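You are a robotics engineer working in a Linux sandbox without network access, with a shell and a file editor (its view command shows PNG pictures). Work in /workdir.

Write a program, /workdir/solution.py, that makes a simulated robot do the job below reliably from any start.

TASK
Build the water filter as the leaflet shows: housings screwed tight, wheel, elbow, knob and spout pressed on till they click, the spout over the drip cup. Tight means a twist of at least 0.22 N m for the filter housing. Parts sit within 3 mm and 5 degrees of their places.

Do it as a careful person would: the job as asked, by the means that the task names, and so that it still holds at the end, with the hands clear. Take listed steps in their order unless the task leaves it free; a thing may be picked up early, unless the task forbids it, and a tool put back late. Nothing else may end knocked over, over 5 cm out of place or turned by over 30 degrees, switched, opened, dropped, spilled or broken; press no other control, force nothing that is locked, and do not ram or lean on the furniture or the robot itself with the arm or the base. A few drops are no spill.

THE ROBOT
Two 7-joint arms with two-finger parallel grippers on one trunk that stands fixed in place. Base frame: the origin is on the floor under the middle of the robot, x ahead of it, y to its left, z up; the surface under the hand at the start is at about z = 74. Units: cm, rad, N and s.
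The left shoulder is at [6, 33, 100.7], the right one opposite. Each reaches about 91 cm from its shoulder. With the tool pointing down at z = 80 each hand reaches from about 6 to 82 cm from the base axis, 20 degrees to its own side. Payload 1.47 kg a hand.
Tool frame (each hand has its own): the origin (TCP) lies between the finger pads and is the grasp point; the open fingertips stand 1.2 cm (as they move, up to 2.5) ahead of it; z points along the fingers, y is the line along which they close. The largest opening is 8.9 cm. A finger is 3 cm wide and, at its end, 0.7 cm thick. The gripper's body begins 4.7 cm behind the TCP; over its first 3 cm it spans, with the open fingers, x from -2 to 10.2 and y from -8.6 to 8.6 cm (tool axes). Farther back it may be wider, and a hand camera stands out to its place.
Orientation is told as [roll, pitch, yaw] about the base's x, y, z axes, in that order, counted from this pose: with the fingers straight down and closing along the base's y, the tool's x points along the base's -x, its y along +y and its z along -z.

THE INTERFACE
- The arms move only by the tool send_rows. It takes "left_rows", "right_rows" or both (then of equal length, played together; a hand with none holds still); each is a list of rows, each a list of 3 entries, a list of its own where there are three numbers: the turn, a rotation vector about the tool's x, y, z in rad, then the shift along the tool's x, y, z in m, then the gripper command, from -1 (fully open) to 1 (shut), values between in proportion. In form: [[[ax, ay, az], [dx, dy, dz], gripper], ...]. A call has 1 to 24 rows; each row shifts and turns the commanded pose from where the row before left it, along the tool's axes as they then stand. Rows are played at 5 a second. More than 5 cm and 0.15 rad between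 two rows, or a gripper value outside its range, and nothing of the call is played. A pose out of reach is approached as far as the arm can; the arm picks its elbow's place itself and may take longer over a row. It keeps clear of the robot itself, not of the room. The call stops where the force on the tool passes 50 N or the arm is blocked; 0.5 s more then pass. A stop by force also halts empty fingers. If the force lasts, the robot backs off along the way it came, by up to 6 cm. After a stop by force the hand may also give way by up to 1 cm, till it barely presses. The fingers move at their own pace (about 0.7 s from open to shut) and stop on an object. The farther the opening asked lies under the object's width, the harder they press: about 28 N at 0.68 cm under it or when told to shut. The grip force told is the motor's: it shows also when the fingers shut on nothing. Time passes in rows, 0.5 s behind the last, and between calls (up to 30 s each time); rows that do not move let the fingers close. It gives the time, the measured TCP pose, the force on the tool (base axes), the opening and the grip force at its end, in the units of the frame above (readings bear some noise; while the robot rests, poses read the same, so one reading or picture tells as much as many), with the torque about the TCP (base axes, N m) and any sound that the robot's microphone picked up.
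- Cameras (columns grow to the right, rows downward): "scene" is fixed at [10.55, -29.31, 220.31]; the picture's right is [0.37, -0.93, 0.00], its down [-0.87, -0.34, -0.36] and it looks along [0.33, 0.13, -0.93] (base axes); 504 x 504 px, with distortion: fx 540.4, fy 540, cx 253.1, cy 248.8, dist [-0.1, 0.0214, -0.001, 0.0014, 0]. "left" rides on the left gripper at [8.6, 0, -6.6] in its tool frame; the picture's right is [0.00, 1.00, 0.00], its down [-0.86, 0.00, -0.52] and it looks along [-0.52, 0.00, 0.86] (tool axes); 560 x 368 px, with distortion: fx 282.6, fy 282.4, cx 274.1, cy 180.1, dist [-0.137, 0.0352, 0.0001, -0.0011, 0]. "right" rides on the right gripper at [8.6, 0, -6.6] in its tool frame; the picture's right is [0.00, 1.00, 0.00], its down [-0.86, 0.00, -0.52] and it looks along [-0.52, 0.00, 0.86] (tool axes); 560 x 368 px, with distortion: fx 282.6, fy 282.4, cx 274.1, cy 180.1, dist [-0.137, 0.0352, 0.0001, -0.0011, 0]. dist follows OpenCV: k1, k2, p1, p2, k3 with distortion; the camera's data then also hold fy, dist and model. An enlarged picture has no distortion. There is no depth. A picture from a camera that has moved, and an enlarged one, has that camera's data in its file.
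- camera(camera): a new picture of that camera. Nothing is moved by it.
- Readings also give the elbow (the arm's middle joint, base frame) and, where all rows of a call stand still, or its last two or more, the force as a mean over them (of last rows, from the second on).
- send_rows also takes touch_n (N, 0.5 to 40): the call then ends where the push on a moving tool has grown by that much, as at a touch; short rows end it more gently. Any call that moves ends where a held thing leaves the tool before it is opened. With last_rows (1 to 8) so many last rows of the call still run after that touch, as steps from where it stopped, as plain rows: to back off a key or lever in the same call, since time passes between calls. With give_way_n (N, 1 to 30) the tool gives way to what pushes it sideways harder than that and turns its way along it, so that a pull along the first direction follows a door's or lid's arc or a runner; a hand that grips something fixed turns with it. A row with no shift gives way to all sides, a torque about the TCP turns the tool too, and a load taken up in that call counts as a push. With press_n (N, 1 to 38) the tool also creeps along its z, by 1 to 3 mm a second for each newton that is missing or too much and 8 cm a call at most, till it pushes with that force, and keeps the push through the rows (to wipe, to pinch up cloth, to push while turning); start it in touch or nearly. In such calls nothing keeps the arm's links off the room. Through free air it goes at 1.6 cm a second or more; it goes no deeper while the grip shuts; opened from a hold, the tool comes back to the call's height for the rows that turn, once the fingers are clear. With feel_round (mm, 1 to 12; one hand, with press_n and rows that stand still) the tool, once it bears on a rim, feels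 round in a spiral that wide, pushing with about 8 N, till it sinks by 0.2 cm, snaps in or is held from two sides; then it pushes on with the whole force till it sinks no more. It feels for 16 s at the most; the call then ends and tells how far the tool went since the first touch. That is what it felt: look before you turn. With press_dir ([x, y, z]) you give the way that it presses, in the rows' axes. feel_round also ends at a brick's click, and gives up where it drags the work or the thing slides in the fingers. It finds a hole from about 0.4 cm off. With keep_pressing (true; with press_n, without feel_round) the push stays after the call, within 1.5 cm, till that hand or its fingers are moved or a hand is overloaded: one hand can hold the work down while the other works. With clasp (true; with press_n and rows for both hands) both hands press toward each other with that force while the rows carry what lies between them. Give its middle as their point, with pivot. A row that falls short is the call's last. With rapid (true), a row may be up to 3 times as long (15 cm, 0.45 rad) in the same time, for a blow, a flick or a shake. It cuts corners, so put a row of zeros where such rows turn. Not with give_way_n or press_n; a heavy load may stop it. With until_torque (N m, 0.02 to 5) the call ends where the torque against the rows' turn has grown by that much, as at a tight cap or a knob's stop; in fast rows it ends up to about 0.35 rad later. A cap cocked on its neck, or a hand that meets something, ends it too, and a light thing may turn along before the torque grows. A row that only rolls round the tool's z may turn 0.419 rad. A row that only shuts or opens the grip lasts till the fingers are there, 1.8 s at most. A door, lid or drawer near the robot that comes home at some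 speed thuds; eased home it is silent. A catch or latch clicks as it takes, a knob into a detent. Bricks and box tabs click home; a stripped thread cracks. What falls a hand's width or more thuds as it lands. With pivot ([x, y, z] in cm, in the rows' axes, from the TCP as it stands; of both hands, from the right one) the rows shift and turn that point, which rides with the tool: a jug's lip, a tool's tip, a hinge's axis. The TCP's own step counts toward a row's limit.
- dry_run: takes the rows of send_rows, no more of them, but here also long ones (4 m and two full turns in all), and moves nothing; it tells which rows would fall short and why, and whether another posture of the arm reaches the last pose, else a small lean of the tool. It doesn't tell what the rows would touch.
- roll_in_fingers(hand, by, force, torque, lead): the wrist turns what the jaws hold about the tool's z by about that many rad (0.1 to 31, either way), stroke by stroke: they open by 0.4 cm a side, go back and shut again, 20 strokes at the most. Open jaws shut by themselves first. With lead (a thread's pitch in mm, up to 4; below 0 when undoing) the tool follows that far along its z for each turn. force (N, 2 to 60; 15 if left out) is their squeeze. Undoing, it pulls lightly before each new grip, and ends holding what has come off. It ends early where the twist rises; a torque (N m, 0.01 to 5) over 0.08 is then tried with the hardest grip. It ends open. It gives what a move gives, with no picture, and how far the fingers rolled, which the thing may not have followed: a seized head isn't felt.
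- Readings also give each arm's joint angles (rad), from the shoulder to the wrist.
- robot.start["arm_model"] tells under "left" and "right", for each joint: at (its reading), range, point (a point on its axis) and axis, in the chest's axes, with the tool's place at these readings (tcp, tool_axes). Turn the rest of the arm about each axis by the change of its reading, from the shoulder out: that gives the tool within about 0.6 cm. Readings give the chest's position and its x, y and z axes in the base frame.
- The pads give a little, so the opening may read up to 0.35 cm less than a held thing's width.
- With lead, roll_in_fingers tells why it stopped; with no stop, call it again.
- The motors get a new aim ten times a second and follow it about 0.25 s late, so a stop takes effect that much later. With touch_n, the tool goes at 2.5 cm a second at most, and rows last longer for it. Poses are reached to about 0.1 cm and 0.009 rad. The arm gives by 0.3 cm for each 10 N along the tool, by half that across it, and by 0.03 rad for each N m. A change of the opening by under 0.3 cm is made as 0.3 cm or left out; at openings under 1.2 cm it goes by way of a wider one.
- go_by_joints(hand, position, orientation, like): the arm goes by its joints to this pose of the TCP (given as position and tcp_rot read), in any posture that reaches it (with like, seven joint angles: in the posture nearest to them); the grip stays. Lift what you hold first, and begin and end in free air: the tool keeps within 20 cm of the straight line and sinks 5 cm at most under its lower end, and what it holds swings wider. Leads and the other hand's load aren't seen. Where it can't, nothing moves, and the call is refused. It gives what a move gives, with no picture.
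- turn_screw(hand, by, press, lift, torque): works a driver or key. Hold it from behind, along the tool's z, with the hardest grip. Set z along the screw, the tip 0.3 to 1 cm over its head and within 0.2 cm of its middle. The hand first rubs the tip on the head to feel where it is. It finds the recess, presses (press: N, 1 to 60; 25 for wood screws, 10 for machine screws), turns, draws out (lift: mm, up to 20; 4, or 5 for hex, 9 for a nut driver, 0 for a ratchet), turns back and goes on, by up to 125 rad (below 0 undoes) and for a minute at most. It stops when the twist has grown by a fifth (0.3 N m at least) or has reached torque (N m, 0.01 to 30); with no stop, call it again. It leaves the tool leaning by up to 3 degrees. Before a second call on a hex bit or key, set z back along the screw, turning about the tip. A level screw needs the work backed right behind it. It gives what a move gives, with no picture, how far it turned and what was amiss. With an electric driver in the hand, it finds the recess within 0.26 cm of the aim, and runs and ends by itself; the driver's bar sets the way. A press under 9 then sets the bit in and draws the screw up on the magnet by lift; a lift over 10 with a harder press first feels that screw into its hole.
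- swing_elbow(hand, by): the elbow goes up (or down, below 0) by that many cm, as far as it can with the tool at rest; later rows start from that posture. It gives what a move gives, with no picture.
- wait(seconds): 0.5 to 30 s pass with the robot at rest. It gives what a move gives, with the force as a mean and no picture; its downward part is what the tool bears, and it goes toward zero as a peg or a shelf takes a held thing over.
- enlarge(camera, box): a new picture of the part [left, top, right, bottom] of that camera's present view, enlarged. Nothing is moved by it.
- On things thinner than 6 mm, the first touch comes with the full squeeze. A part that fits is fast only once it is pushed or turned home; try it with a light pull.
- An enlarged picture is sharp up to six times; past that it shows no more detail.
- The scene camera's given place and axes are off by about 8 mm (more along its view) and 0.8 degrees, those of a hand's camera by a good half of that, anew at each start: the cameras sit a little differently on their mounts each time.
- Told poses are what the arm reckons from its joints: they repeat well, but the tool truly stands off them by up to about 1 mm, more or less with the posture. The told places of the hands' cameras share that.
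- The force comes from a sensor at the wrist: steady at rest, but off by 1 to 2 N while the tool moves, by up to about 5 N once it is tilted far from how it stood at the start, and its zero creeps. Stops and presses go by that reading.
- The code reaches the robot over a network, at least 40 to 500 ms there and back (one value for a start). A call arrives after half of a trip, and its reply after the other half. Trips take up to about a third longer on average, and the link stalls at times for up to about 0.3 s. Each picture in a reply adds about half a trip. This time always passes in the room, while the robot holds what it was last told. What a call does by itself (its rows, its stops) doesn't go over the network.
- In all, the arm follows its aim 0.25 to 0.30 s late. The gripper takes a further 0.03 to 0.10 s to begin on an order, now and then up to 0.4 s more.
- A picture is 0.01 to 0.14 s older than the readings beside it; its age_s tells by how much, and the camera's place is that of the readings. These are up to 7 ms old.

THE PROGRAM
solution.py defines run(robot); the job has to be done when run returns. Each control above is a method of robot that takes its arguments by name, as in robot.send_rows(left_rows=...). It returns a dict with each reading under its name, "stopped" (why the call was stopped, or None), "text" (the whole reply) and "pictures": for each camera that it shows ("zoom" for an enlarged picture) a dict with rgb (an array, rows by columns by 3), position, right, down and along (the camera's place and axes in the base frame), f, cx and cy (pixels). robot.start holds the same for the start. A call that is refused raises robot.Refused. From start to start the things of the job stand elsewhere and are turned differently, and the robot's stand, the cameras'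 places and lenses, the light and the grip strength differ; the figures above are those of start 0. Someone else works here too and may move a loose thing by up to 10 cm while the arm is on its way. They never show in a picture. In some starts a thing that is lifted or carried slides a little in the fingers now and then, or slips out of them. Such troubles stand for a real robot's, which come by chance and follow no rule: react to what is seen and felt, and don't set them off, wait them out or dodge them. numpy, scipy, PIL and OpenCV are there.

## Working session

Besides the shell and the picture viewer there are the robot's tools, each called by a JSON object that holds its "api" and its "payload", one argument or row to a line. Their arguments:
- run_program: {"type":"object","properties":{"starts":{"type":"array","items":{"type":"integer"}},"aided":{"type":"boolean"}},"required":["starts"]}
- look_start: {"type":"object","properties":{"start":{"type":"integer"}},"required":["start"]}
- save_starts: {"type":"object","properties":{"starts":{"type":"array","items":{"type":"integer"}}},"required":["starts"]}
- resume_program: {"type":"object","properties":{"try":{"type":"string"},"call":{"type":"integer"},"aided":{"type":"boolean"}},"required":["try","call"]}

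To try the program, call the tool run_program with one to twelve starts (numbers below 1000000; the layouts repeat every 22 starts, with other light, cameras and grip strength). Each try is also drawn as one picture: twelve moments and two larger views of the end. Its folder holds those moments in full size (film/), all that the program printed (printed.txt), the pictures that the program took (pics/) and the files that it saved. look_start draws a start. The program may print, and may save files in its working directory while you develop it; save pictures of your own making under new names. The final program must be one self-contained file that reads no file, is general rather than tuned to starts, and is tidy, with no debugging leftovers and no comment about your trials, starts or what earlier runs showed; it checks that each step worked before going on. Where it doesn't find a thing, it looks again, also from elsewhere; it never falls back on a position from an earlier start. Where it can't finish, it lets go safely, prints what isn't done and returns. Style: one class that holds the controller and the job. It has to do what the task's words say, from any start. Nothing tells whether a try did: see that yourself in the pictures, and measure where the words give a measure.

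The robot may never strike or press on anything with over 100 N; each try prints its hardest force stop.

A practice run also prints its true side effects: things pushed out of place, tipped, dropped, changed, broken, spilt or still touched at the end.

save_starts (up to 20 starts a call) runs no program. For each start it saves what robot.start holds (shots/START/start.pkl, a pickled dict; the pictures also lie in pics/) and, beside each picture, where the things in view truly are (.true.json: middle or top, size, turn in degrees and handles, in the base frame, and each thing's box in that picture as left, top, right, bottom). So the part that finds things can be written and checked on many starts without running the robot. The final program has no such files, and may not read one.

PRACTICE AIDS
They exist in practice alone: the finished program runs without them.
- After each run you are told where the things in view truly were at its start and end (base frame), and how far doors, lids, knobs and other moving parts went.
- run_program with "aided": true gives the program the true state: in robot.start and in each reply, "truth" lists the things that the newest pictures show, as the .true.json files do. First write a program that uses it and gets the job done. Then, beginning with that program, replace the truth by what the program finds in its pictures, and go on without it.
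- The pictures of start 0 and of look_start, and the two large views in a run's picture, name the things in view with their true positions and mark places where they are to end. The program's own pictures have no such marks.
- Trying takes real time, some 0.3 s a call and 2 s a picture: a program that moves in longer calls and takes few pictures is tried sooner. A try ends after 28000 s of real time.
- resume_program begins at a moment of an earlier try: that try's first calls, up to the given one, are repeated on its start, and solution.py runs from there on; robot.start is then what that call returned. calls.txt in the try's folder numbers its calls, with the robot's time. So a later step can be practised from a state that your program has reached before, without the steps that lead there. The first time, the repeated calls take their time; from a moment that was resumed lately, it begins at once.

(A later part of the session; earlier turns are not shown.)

```bash
cd /workdir && wc -l src/*.py dev/*.py && cat src/a_geometry.py src/b_parts.py
```

```text
   235 src/a_geometry.py
   195 src/b_parts.py
   568 src/c_vision.py
   302 src/d_planning.py
   157 src/e_robot.py
   227 src/f_finding.py
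   165 src/g_handling.py
   249 src/h_job.py
    57 dev/ba.py
    58 dev/base0.py
    12 dev/cam.py
    11 dev/cr.py
    96 dev/dbg.py
    35 dev/dry.py
    15 dev/e1.py
    20 dev/e2.py
    29 dev/e3.py
    30 dev/e4.py
     7 dev/ed.py
    37 dev/kin.py
    50 dev/lib.py
     9 dev/loads.py
     8 dev/m1.py
    17 dev/m2.py
     7 dev/m2b.py
    27 dev/m3.py
    36 dev/m4.py
    46 dev/meas.py
    18 dev/mkworld.py
    15 dev/mont.py
    18 dev/off.py
    30 dev/ov.py
    12 dev/pv.py
     4 dev/s1.py
     8 dev/s2.py
    23 dev/t1.py
    15 dev/t10.py
    12 dev/t11.py
    14 dev/t12.py
    18 dev/t13.py
    14 dev/t14.py
    17 dev/t15.py
    18 dev/t16.py
     8 dev/t17.py
    16 dev/t18.py
    39 dev/t19.py
    15 dev/t2.py
    13 dev/t20.py
    18 dev/t21.py
    11 dev/t22.py
    14 dev/t3.py
    30 dev/t4.py
     9 dev/t5.py
    21 dev/t6.py
    11 dev/t7.py
    18 dev/t8.py
     7 dev/t9.py
    20 dev/why.py
     1 dev/x0.py
    13 dev/x1.py
    44 dev/x2.py
    16 dev/x3.py
    36 dev/x4.py
    33 dev/xl.py
  3334 total
"""Builds the water filter kit as its leaflet shows, with two arms and their hand cameras.

Lengths are in cm, angles in rad, forces in N. A pose is a 4 x 4 matrix. A part's own frame has
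its origin under the part and z along its axis.
"""
import re
from collections import namedtuple
from contextlib import suppress
from functools import cache
from itertools import product
from types import SimpleNamespace

import cv2
import numpy as np
from scipy.spatial.transform import Rotation

X, Y, Z = np.eye(3)
TABLE, TABLE_FRONT = 74.0, 30.0
HANDS = ("left", "right")
FINGERS_DOWN = np.diag([-1.0, 1.0, -1.0])
WIDEST = 8.88
CROSSING = 20
STILL = (np.zeros(3), np.zeros(3))
EIGHTHS = np.arange(8) * np.pi / 4


# ---------------------------------------------------------------- poses

def unit(v):
    return v / np.maximum(np.linalg.norm(v, axis=-1, keepdims=True), 1e-9)


def turn(vector):
    return cv2.Rodrigues(np.array(vector, float))[0]


def turn_vector(matrix):
    return Rotation.from_matrix(matrix).as_rotvec()


def pose(place=(0, 0, 0), axes=np.eye(3)):
    result = np.eye(4)
    result[:3, :3], result[:3, 3] = axes, place
    return result


def yawed(place, yaw):
    return pose(place, turn(Z * yaw))


def turns_of(count):
    """A full turn about z, in so many even steps."""
    return np.array([yawed((0, 0, 0), 2 * np.pi * index / count) for index in range(count)])


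def is_upright(frame):
    return frame[2, 2] > 0.98


def twisted(twist):
    return pose(twist[:3], turn(twist[3:]))


def inverse(frame):
    return pose(-frame[:3, 3] @ frame[:3, :3], frame[:3, :3].T)


def carry(frame, points):
    return np.asarray(points, float) @ frame[:3, :3].T + frame[:3, 3]


def shifted(frame, shift):
    return pose(shift) @ frame


def axes_along(z, y_hint=Y):
    """Right-handed axes with the given z, and y as near to the hint as it can be."""
    z = unit(np.array(z, float))
    x = np.cross(y_hint, z)
    x = unit(x if np.linalg.norm(x) > 1e-6 else np.cross(Z, z) + np.cross(X, z))
    return np.column_stack([x, np.cross(z, x), z])


def heading(vector):
    return np.arctan2(vector[1], vector[0])


def angle_between(a, b):
    return np.arccos(np.clip(unit(np.array(a, float)) @ unit(np.array(b, float)), -1, 1))


# ---------------------------------------------------------------- shapes

Solid = namedtuple("Solid", "frame half bore is_round has_rims")


def tube(low, high, radius, bore=0.0, at=(0, 0, 0), along=Z, has_rims=True):
    axes = axes_along(along)
    return Solid(pose(np.array(at) + axes[:, 2] * (low + high) / 2, axes),
                 np.array([radius, radius, (high - low) / 2]), bore, True, has_rims)


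def hollow(mouth, end, radius, bore, depth):
    """The solids of a tube that is open at its mouth and shut at its other end."""
    way = np.sign(end - mouth)
    floor = mouth + way * depth
    return [tube(*sorted((mouth, end)), radius, bore), tube(*sorted((floor, floor + way * 0.1)), bore),
            tube(*sorted((floor + way * 0.02, end + way * 0.05)), bore + 0.08, has_rims=False)]


def box(low, high, frame=np.eye(4), has_rims=True):
    low, high = np.array(low, float), np.array(high, float)
    return Solid(frame @ pose((low + high) / 2), (high - low) / 2, 0.0, False, has_rims)


def shape_of(solids):
    """Packs solids into arrays."""
    frames, half, bore, is_round, _ = (np.array(column) for column in zip(*solids))
    return SimpleNamespace(solids=solids, frames=frames, half=half, bore=bore, is_round=is_round, creases={})


def creases(shape, spacing):
    """Points and tangents along a shape's rims and corners."""
    points, tangents = [], []
    for frame, half, bore, is_round, _ in (solid for solid in shape.solids if solid.has_rims):
        if is_round:
            for radius in filter(None, (half[0], bore)):
                a = np.linspace(0, 2 * np.pi, max(12, int(2 * np.pi * radius / spacing)), False)
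                for z in (-half[2], half[2]):
                    points.append(carry(frame, np.c_[radius * np.cos(a), radius * np.sin(a), z + 0 * a]))
                    tangents.append(np.c_[-np.sin(a), np.cos(a), 0 * a] @ frame[:3, :3].T)
            continue
        for axis in range(3):
            steps = np.arange(0.3 - half[axis], half[axis] - 0.2, spacing * 2)
            for signs in ((1, 1), (1, -1), (-1, 1), (-1, -1)):
                line = np.tile(np.insert(signs, axis, 0) * half, (len(steps), 1))
                line[:, axis] = steps
                points.append(carry(frame, line))
                tangents.append(np.tile(frame[:3, axis], (len(steps), 1)))
    return np.vstack(points), np.vstack(tangents)


def limbs(shape, eye, spacing):
    """Points and tangents along the lines where round solids turn away from the eye."""
    points, tangents = [np.empty((0, 3))], [np.empty((0, 3))]
    for frame, half, _, is_round, _ in shape.solids:
        local = (eye - frame[:3, 3]) @ frame[:3, :3]
        distance = np.hypot(local[0], local[1])
        z = np.arange(0.12 - half[2], half[2] - 0.1, spacing)
        if is_round and distance > 1.2 * half[0]:
            for side in (-1, 1):
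                a = heading(local) + side * np.arccos(half[0] / distance)
                points.append(carry(frame, np.c_[half[0] * np.cos(a) + 0 * z, half[0] * np.sin(a) + 0 * z, z]))
                tangents.append(np.tile(frame[:3, 2], (len(z), 1)))
    return np.vstack(points), np.vstack(tangents)


def hidden(shape, points, eye, grow=-0.03):
    """Which points the shape hides from the eye; all in the shape's frame."""
    axes, middles = shape.frames[:, :3, :3], shape.frames[:, None, :3, 3]
    start = (points - middles) @ axes
    way = (eye - points) @ axes + 1e-12
    half = shape.half[:, None] + grow
    first, second = (-half - start) / way, (half - start) / way
    near = np.minimum(first, second).max(-1).clip(0)
    far = np.maximum(first, second).min(-1).clip(None, 1)
    a = (way[..., :2] ** 2).sum(-1)
    b = (way * start)[..., :2].sum(-1)
    c = (start[..., :2] ** 2).sum(-1)

    def within(radius):
        root = np.sqrt((b * b - a * (c - radius ** 2)).clip(0))
        return (-b - root) / a, (root - b) / a

    enter, leave = within(half[..., 0])
    is_round = shape.is_round[:, None]
    near, far = np.where(is_round, np.maximum(near, enter), near), np.where(is_round, np.minimum(far, leave), far)
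    enter, leave = within(shape.bore[:, None] - grow)
    through_bore = (shape.bore[:, None] > 0) & (enter <= near) & (far <= leave)
    return ((near < far) & ~through_bore).any(0)


def distance_to(shape, points):
    """Signed distance from each point to the shape."""
    local = np.abs((points - shape.frames[:, None, :3, 3]) @ shape.frames[:, :3, :3])
    beyond = local - shape.half[:, None]
    radial = np.hypot(local[..., 0], local[..., 1])
    radial = np.maximum(radial - shape.half[:, None, 0], np.where(shape.bore > 0, shape.bore, -1e3)[:, None] - radial)
    beyond[shape.is_round, :, 0] = radial[shape.is_round]
    beyond[shape.is_round, :, 1] = -1e3
    return (np.linalg.norm(beyond.clip(0), axis=-1) + beyond.max(-1).clip(None, 0)).min(0)


def skin(shape, spacing):
    """Points spread over a shape's outside."""
    points = []
    for frame, half, bore, is_round, _ in shape.solids:
        x, y, z = (np.linspace(-h, h, int(2 * h / spacing) + 2) for h in half)
        if is_round:
            radii = np.linspace(half[0], bore, int((half[0] - bore) / spacing) + 2)
            rings = [(half[0], level) for level in z] + [(r, level) for r in radii[1:] for level in z[[0, -1]]]
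            for radius, level in rings:
                a = np.linspace(0, 2 * np.pi, int(2 * np.pi * radius / spacing) + 1, False)
                points.append(carry(frame, np.c_[radius * np.cos(a), radius * np.sin(a), level + 0 * a]))
        else:
            grid = np.stack(np.meshgrid(x, y, z), -1).reshape(-1, 3)
            points.append(carry(frame, grid[(np.abs(grid) > np.array(half) - 1e-6).any(1)]))
    return np.vstack(points)


def fingertip(gap):
    """How far the fingertips stand ahead of the TCP; they swing on an arc."""
    return np.sqrt(5.5 ** 2 - (gap / 2 - 0.9) ** 2) - 3.0


def fingers(gap):
    """The solids of both fingers and their links, in the tool's frame."""
    tip, pad = fingertip(gap), gap / 2
    return [solid for side in (np.eye(4), yawed((0, 0, 0), np.pi)) for solid in (
        box((-1.55, pad, tip - 1.2), (1.55, pad + 0.7, tip), side),
        box((-1.55, pad, tip - 4.3), (1.55, pad + 1.3, tip - 1.2), side),
        box((-1.3, pad, tip - 5.2), (1.3, pad + 2.0, tip - 4.0), side),
        box((-1.3, pad, tip - 6.4), (1.3, pad + 3.6, tip - 5.2), side),
        box((-0.8, pad, tip - 9.5), (0.8, 5.8 + 0.33 * gap, tip - 6.4), side))]


HAND_BODY = [box((-2.4, -5.3, -8), (2.4, 5.3, -4.7)), box((-3.6, -5.3, -15), (3.6, 5.3, -8)),
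             box((-5.7, -2.2, -12.2), (-3, 2.2, -8.2)), box((7.3, -1.5, -10.3), (11.2, 1.5, -6.5)),
             box((3, -0.6, -13), (8, 0.6, -9)), tube(-19, -15, 5.4)]
BODY_POINTS = skin(shape_of(HAND_BODY), 1.3)


@cache
def hand_points(gap):
    return np.vstack([skin(shape_of(fingers(gap)), 0.7), BODY_POINTS])


# ---------------------------------------------------------------- the kit

COLOURS = {  # brightness, warmth and greenness beside the table's wood: means, then spreads
    "wood": ((-0.1, 0.03, 0.0), (0.7, 0.17, 0.06)), "white": ((0.4, -0.5, -0.04), (0.35, 0.18, 0.06)),
    "grey": ((-0.3, -0.6, -0.05), (0.35, 0.15, 0.06)), "black": ((-0.75, -0.53, -0.06), (0.45, 0.18, 0.06)),
    "glass": ((0.05, -0.72, -0.03), (0.3, 0.18, 0.06)), "chrome": ((0.1, -0.48, -0.04), (0.7, 0.22, 0.07)),
    "blue": ((-0.4, -1.42, -0.1), (0.5, 0.35, 0.12)), "red": ((-0.25, 0.4, -0.36), (0.5, 0.3, 0.14)),
    "orange": ((-0.25, 0.48, -0.1), (0.5, 0.2, 0.07)), "yellow": ((0.0, 0.65, 0.3), (0.5, 0.35, 0.14)),
    "green": ((-0.5, -0.8, 0.45), (0.5, 0.35, 0.2))}
UPRIGHT, SIDE, OTHER_SIDE, OVER = (0, 0, 0), (0, 90, 0), (0, -90, 0), (0, 180, 0)


def hold(width, span, floors, spins=(0.0,), at=(0, 0, 0), turned=(0, 0, 0), cost=0.0):
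    """A line that the jaws can close on: its width, its span, and the floors the fingers may reach down to."""
    return SimpleNamespace(width=width, span=span, floors=floors, spins=spins, cost=cost,
                           frame=pose(at, turn(np.radians(turned))))


def grasps_of(shape, holds, leans=range(-90, 91, 15), setbacks=(0, 0.75, 1.5)):
    """The tool poses in which a shape can be gripped, the best first."""
    grasps = []
    for hold, lean, back in product(holds, np.radians(leans), setbacks):
        side, tip, axes = 1 if lean >= 0 else -1, fingertip(hold.width), turn(Y * lean) @ FINGERS_DOWN
        for (rank, floor), spin in product(enumerate(hold.floors), hold.spins):
            corner = np.array([side * (1.55 * np.cos(2 * lean) + back), 0, floor])
            tool = pose(corner - axes @ [-1.55 * side, 0, tip], axes)
            x, _, z = carry(inverse(tool), np.outer(np.linspace(*hold.span, 20), Z)).T
            covered = np.mean((np.abs(x) < 1.3) & (z < tip) & (z > tip - 4.3))
            tool = hold.frame @ yawed((0, 0, 0), spin) @ tool
            if covered > 0.45 and distance_to(shape, carry(tool, hand_points(hold.width + 0.3)[::2])).min() > 0:
                cost = hold.cost + 0.5 * rank + 1.5 * abs(lean) + 0.3 * (side < 0) + 0.5 * back + 2 * (1 - covered)
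                grasps.append(SimpleNamespace(tool=tool, width=hold.width, cost=cost, is_rough=False))
    return sorted(grasps, key=lambda grasp: grasp.cost)


def straight_grasps(kind):
    return [grasp for grasp in kind.grasps if grasp.tool[2, 2] < -0.999]


def rough_grasps(thing):
    """Grasps across a thing's outline as it lies, from any side; it may turn as the jaws close."""
    points, holds = carry(thing.frame, thing.kind.shape.skin), []
    low, top = points[:, 2].min(), points[:, 2].max()
    floor = max(low + 0.2, (low + top) / 2 - 0.6)
    for spin, offset in product(np.arange(12) * np.pi / 12, (0, -0.7, 0.7)):
        x, y, _ = (points @ turn(Z * spin)).T
        if np.ptp(y) < WIDEST - 1.2:
            middle = turn(Z * spin) @ (x.mean() + offset, (y.min() + y.max()) / 2, 0)
            holds.append(hold(round(np.ptp(y), 1), (floor, min(top, floor + 2)), (floor,), (spin, spin + np.pi), middle,
                              cost=np.ptp(y) + 2 * abs(offset)))
            holds[-1].frame = inverse(thing.frame) @ holds[-1].frame
    grasps = grasps_of(thing.kind.shape, holds, (0, 15, 30, -30, 45), [0])
    return [SimpleNamespace(**{**vars(grasp), "is_rough": True}) for grasp in grasps]


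def kind(name, holds=(), symmetry=24, rests=(UPRIGHT,), tumbles=(), raised=(), reversible=False, **solids):
    """A kind of thing, with its solids by colour.

    rests are the turns that it may be laid out in on the table, tumbles those that it may fall into,
    raised the heights at which it may stand on a holder, twins the moves after which it looks the same.
    """
    shape = shape_of([solid for group in solids.values() for solid in group])
    coats = [skin(shape_of(group), 0.2) for group in solids.values()]
    tints = np.repeat([list(COLOURS).index(colour) for colour in solids], [len(coat) for coat in coats])
    order = np.random.default_rng(0).permutation(len(tints))
    shape.skin, shape.tints = np.vstack(coats)[order], tints[order]
    rests, tumbles = ([pose(-Z * (shape.skin @ tilt[2]).min() * (tilt[2, 2] < 1), tilt) for tilt in map(turn, np.radians(turns))]
                      for turns in (rests, tumbles))
    flips = [np.eye(4), pose(Z * shape.skin[:, 2].max(), turn(Y * np.pi))][:1 + reversible]
    return SimpleNamespace(name=name, solids=solids, shape=shape, middle=shape.skin.mean(0), symmetry=symmetry,
                           rests=rests, tumbles=tumbles, raised=[pose(Z * height) for height in raised],
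                           grasps=grasps_of(shape, holds), twins=np.vstack([flip @ turns_of(symmetry) for flip in flips]))


def strip_to_press():
    """A kind of thing whose grasps set the lower edge of the shut fingertips on it."""
    strip = kind("strip to press on", symmetry=2, grey=[tube(0, 0.1, 0.1)])
    for lean in np.radians((0, 15, -15, 30, -30, 50)):
        axes = turn(Y * lean) @ FINGERS_DOWN
        tool = pose(-axes @ (-1.55 * np.sign(lean), 0, fingertip(0)), axes)
        strip.grasps.append(SimpleNamespace(tool=tool, width=0.0, cost=4 * abs(lean)))
    return strip


def bend(middle, radius, first, last, thickness):
    """A pipe's bend in the y-z plane, as short tubes."""
    angles = np.linspace(first, last, 5)
    knots = middle + radius * np.c_[0 * angles, np.cos(angles), np.sin(angles)]
    return [tube(0, np.linalg.norm(b - a), thickness, at=a, along=b - a, has_rims=False) for a, b in zip(knots, knots[1:])]


STAGES = [np.array([x, 0.6, 0]) for x in (-10.83, -2.53, 5.77)]
INLET, OUTLET = np.array([-16.22, 0.6, 0]), np.array([13.59, 2.0, 0])
VALVE, HOLDER = np.array([16.02, -2.79, 0]), np.array([13.59, -8.4, 0])

BASE = kind("base", symmetry=1,
            white=[box((-18.02, -4.75, 0.45), (18.02, 4.75, 2.52)), box((-17.7, -4.44, 2.5), (17.7, 4.44, 2.8), has_rims=False),
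                   tube(2.8, 4.7, 1.09, 0.6, OUTLET), tube(2.8, 4.32, 0.99, 0.48, INLET),
                   tube(0.3, 1.4, 3.43, 2.96, HOLDER), tube(0.3, 0.7, 2.96, at=HOLDER, has_rims=False),
                   *(tube(2.8, 4.29, 2.24, 1.93, at) for at in STAGES)],
            blue=[tube(2.8, 4.57, 0.61, at=at) for at in STAGES],
            chrome=[tube(2.8, 3.2, 0.86, at=VALVE), tube(3.2, 4.23, 0.4, at=VALVE)])
RING = kind("sealing ring", [hold(0.98, (0.08, 0.5), (0.08,), (0, np.pi), Y * 2.26)], raised=[1.2], reversible=True,
            red=[tube(0, 0.4, 2.78, 2.32)])
SEDIMENT, CARBON, MINERAL = (
    kind(f"{name} cartridge", [hold(3.56, (4.4, 7), (4.4,)), hold(3.56, (2.4, 5), (2.4,), cost=1.0)], rests=[UPRIGHT, SIDE],
         reversible=True, **{colour: [tube(0, 6.87, 1.78, 0.64)]})
    for name, colour in (("sediment", "white"), ("carbon", "black"), ("mineral", "orange")))
CAP = kind("cartridge cap", [hold(1.38, (1.25, 2.15), (1.25,)), hold(4.32, (0.25, 1), (0.25,), cost=1.0),
                             hold(4.32, (-0.75, 0), (-0.75, -1.2), turned=OVER, cost=2.0)], tumbles=[(0, 144, 0)],
           blue=[*hollow(0, 0.98, 2.16, 1.88, 0.68), tube(0.98, 2.12, 0.68)])
HOUSING = kind("filter housing", [hold(5.5, (7.1, 9.25), (7.1,)), hold(5.38, (3.6, 6.2), (3.6,), cost=1.0),
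                                  hold(5.38, (-3.4, -0.8), (-3.4,), turned=OVER, cost=2.0)], rests=[UPRIGHT, SIDE],
               glass=[tube(0, 6.97, 2.69)], white=[tube(6.97, 9.3, 2.75), tube(9.3, 10.72, 0.59)])
BAR = kind("top bar", [hold(2.56, (1.2, 2.75), (1.2,), np.arange(6) * np.pi / 6)], symmetry=2, tumbles=[(90, 0, 0)],
           blue=[tube(0, 2.72, 1.3, 0.64), *(solid for side in (-1, 1) for solid in (
               tube(0, 1.12, 1.3, 0.64, X * side * 8.3), box((side * 4.15 - 3.1, -0.79, 0.1), (side * 4.15 + 3.1, 0.79, 1.04))))])
KNOB = kind("knob", [hold(2.34, (0.5, 2.0), (0.5,)), hold(2.34, (-1.5, 0), (-1.5,), turned=OVER, cost=2.0)],
            rests=[UPRIGHT, SIDE], tumbles=[OVER], green=hollow(0, 1.98, 1.17, 0.4, 1.3))
WHEEL = kind("wheel", [hold(3.2, (1.1, 2.1), (1.1, 0.5)), hold(3.2, (-2.05, -1.05), (-2.05, -2.7), turned=OVER, cost=2.0),
                       hold(2.15, (-0.5, 0.5), (-0.7,), at=Z * 1.07, turned=(90, 0, 0), cost=2.5)],
             rests=[UPRIGHT, SIDE, OVER], raised=[1.4], yellow=[tube(0, 1.0, 0.59), tube(1.0, 2.11, 1.61)])
ELBOW = kind("elbow", [hold(1.8, (1.6, 3.5), (1.6,), (np.pi / 2, -np.pi / 2)),
                       hold(3.3, (2.0, 3.35), (1.6, 1.0, 0.4), (0, np.pi), Y * 0.74, cost=0.5),
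                       *(hold(3.3, (-0.6, 0.6), (-0.75,), (0, np.pi), (0, 0.74, 2.67), side, 1.5) for side in (SIDE, OTHER_SIDE)),
                       *(hold(3.55, (-0.45, 0.45), (-0.75,), (np.pi / 2, -np.pi / 2), Z * 1.78, side, 2.5) for side in (SIDE, OTHER_SIDE)),
                       *(hold(width, (-0.35, 0.35), (-0.75,), (spin, spin + np.pi), at, side, 3.0) for side in (SIDE, OTHER_SIDE)
                         for width, spin, at in ((1.0, 0, Z * 0.35), (1.46, np.pi / 2, (0, 1.9, 2.67))))],
             symmetry=1, rests=[SIDE, OTHER_SIDE], raised=[1.13],
             grey=[tube(0, 1.27, 0.5), tube(1.27, 3.55, 0.9),
                   tube(0.6, 2.05, 0.63, at=Z * 2.67, along=Y, has_rims=False),
                   tube(2.05, 2.39, 0.73, at=Z * 2.67, along=Y, has_rims=False)])
COLLAR = kind("spout collar", [hold(3.54, (0.25, 1.3), (0.25,)), hold(3.54, (-1.3, 0), (-1.3,), turned=OVER, cost=2.0)],
              tumbles=[(0, 111, 0), OVER], chrome=[tube(0, 1.3, 1.75, 1.13), tube(1.3, 1.92, 1.42, 1.13)])
CUP = kind("drip cup", [hold(5.82, (0.9, 2.15), (0.9,)), hold(5.82, (-1.6, 0), (-1.6,), turned=OVER, cost=2.0)],
           tumbles=[SIDE, OVER], grey=hollow(2.13, 0, 2.91, 2.6, 1.83))
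GRID = kind("drip grid", [hold(5.1, (1.7, 2.55), (1.9, 0.5)), hold(5.1, (-2, 0), (-2,), turned=OVER, cost=2.0)],
            tumbles=[SIDE, OVER], chrome=hollow(0, 2.5, 2.54, 2.3, 2.3))
SPOUT = kind("spout", [hold(1.2, (7.6, 10.6), (7.5,), [-np.pi / 2]), hold(1.2, (7.6, 10.6), (7.5,), [np.pi / 2], cost=5.0),
                       hold(1.2, (5, 7.5), (5,), (0, np.pi), cost=6.0)], symmetry=1, rests=[SIDE, OTHER_SIDE], raised=[0.6],
             chrome=[tube(0, 1.8, 0.6), tube(1.8, 2.3, 1.3), tube(2.3, 10, 0.6, has_rims=False),
                     *bend(np.array([0, -3, 10]), 3, 0, np.pi / 2, 0.6),
                     tube(3, 7.5, 0.6, at=Z * 13, along=-Y, has_rims=False),
                     *bend(np.array([0, -7.5, 10]), 3, np.pi / 2, np.pi, 0.6),
                     tube(8.4, 10, 0.6, at=Y * -10.5, has_rims=False)])
STAND = kind("spout's stand", symmetry=1, wood=[box((-2.55, -17.8, 0), (2.55, 2.5, 2.4))],
             black=[tube(2.4, 2.41, 0.56, at=Y * -9.7), tube(2.4, 2.41, 0.66, at=Y * -15.2)])
NEXT_KIT = kind("kit next to the filter's", symmetry=1, wood=[box((-1.7, -4.9, 0), (6.6, 16, 2.4))],
                green=[tube(2.4, 7.7, 0.5, at=Y * y) for y in (0, 6, 12)],
                chrome=[tube(2.4, top, radius, at=(4.7, y, 0), has_rims=False)
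                        for top, radius in ((10, 1.3), (14.9, 0.7)) for y in (-3.1, 2.9, 8.9)],
                white=[box((12.6, -8.2, 0), (21.1, -3.8, 8.2)), box((12.5, 0.1, 0), (24.7, 16, 1.5))])
STRIP = strip_to_press()
SEARCH_ORDER = [[BAR, RING, CAP, MINERAL, KNOB, WHEEL, HOUSING], [CUP, SEDIMENT, CARBON, GRID, COLLAR], [ELBOW, SPOUT]]


def thing_at(kind, frame, score=1.0, flat=True):
    """A thing as it is known: where it is, how sure that is, and whether it rests on the table or a holder."""
    return SimpleNamespace(kind=kind, frame=frame, score=score, flat=flat)


def among(item, items):
    return any(item is other for other in items)


def seat(kind, at, height, depth, drop=0.0, clicks=False):
    """A part's place on the base, how deep it goes in there, and how far above it the fingers let go."""
    frame = pose(at + Z * height)
    return SimpleNamespace(kind=kind, frame=frame, frames=frame @ turns_of(kind.symmetry), depth=depth, drop=drop, clicks=clicks)


TIGHT = 0.3
SEATS = [*(seat(RING, at, 2.8, 0.2, drop=1.65) for at in STAGES),
         *(seat(kind, at, 2.8, 1.8) for kind, at in zip((SEDIMENT, CARBON, MINERAL), STAGES)),
         *(seat(CAP, at, 9.0, 0.8) for at in STAGES),
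         *(seat(HOUSING, at, 3.3, 7.5, drop=0.6) for at in STAGES),
         seat(BAR, STAGES[1], 12.68, 1.4), seat(KNOB, VALVE, 3.1, 1.2, clicks=True),
         seat(ELBOW, INLET, 3.05, 1.3, clicks=True), seat(WHEEL, STAGES[1], 14.45, 1.0, clicks=True),
         seat(COLLAR, OUTLET, 2.8, 1.95), seat(CUP, HOLDER, 0.77, 0.7), seat(GRID, HOLDER, 1.15, 1.8),
         seat(SPOUT, OUTLET, 2.9, 1.9, clicks=True)]


def built(seats):
    """The base with a part in each of these seats, as one kind of thing."""
    solids = dict(BASE.solids)
    for seat in seats:
        for colour, group in seat.kind.solids.items():
            solids[colour] = solids.get(colour, []) + [solid._replace(frame=seat.frame @ solid.frame) for solid in group]
    return kind("base", symmetry=1, **solids)


def last_seat(kind):
    return [seat for seat in SEATS if seat.kind is kind][-1]
```

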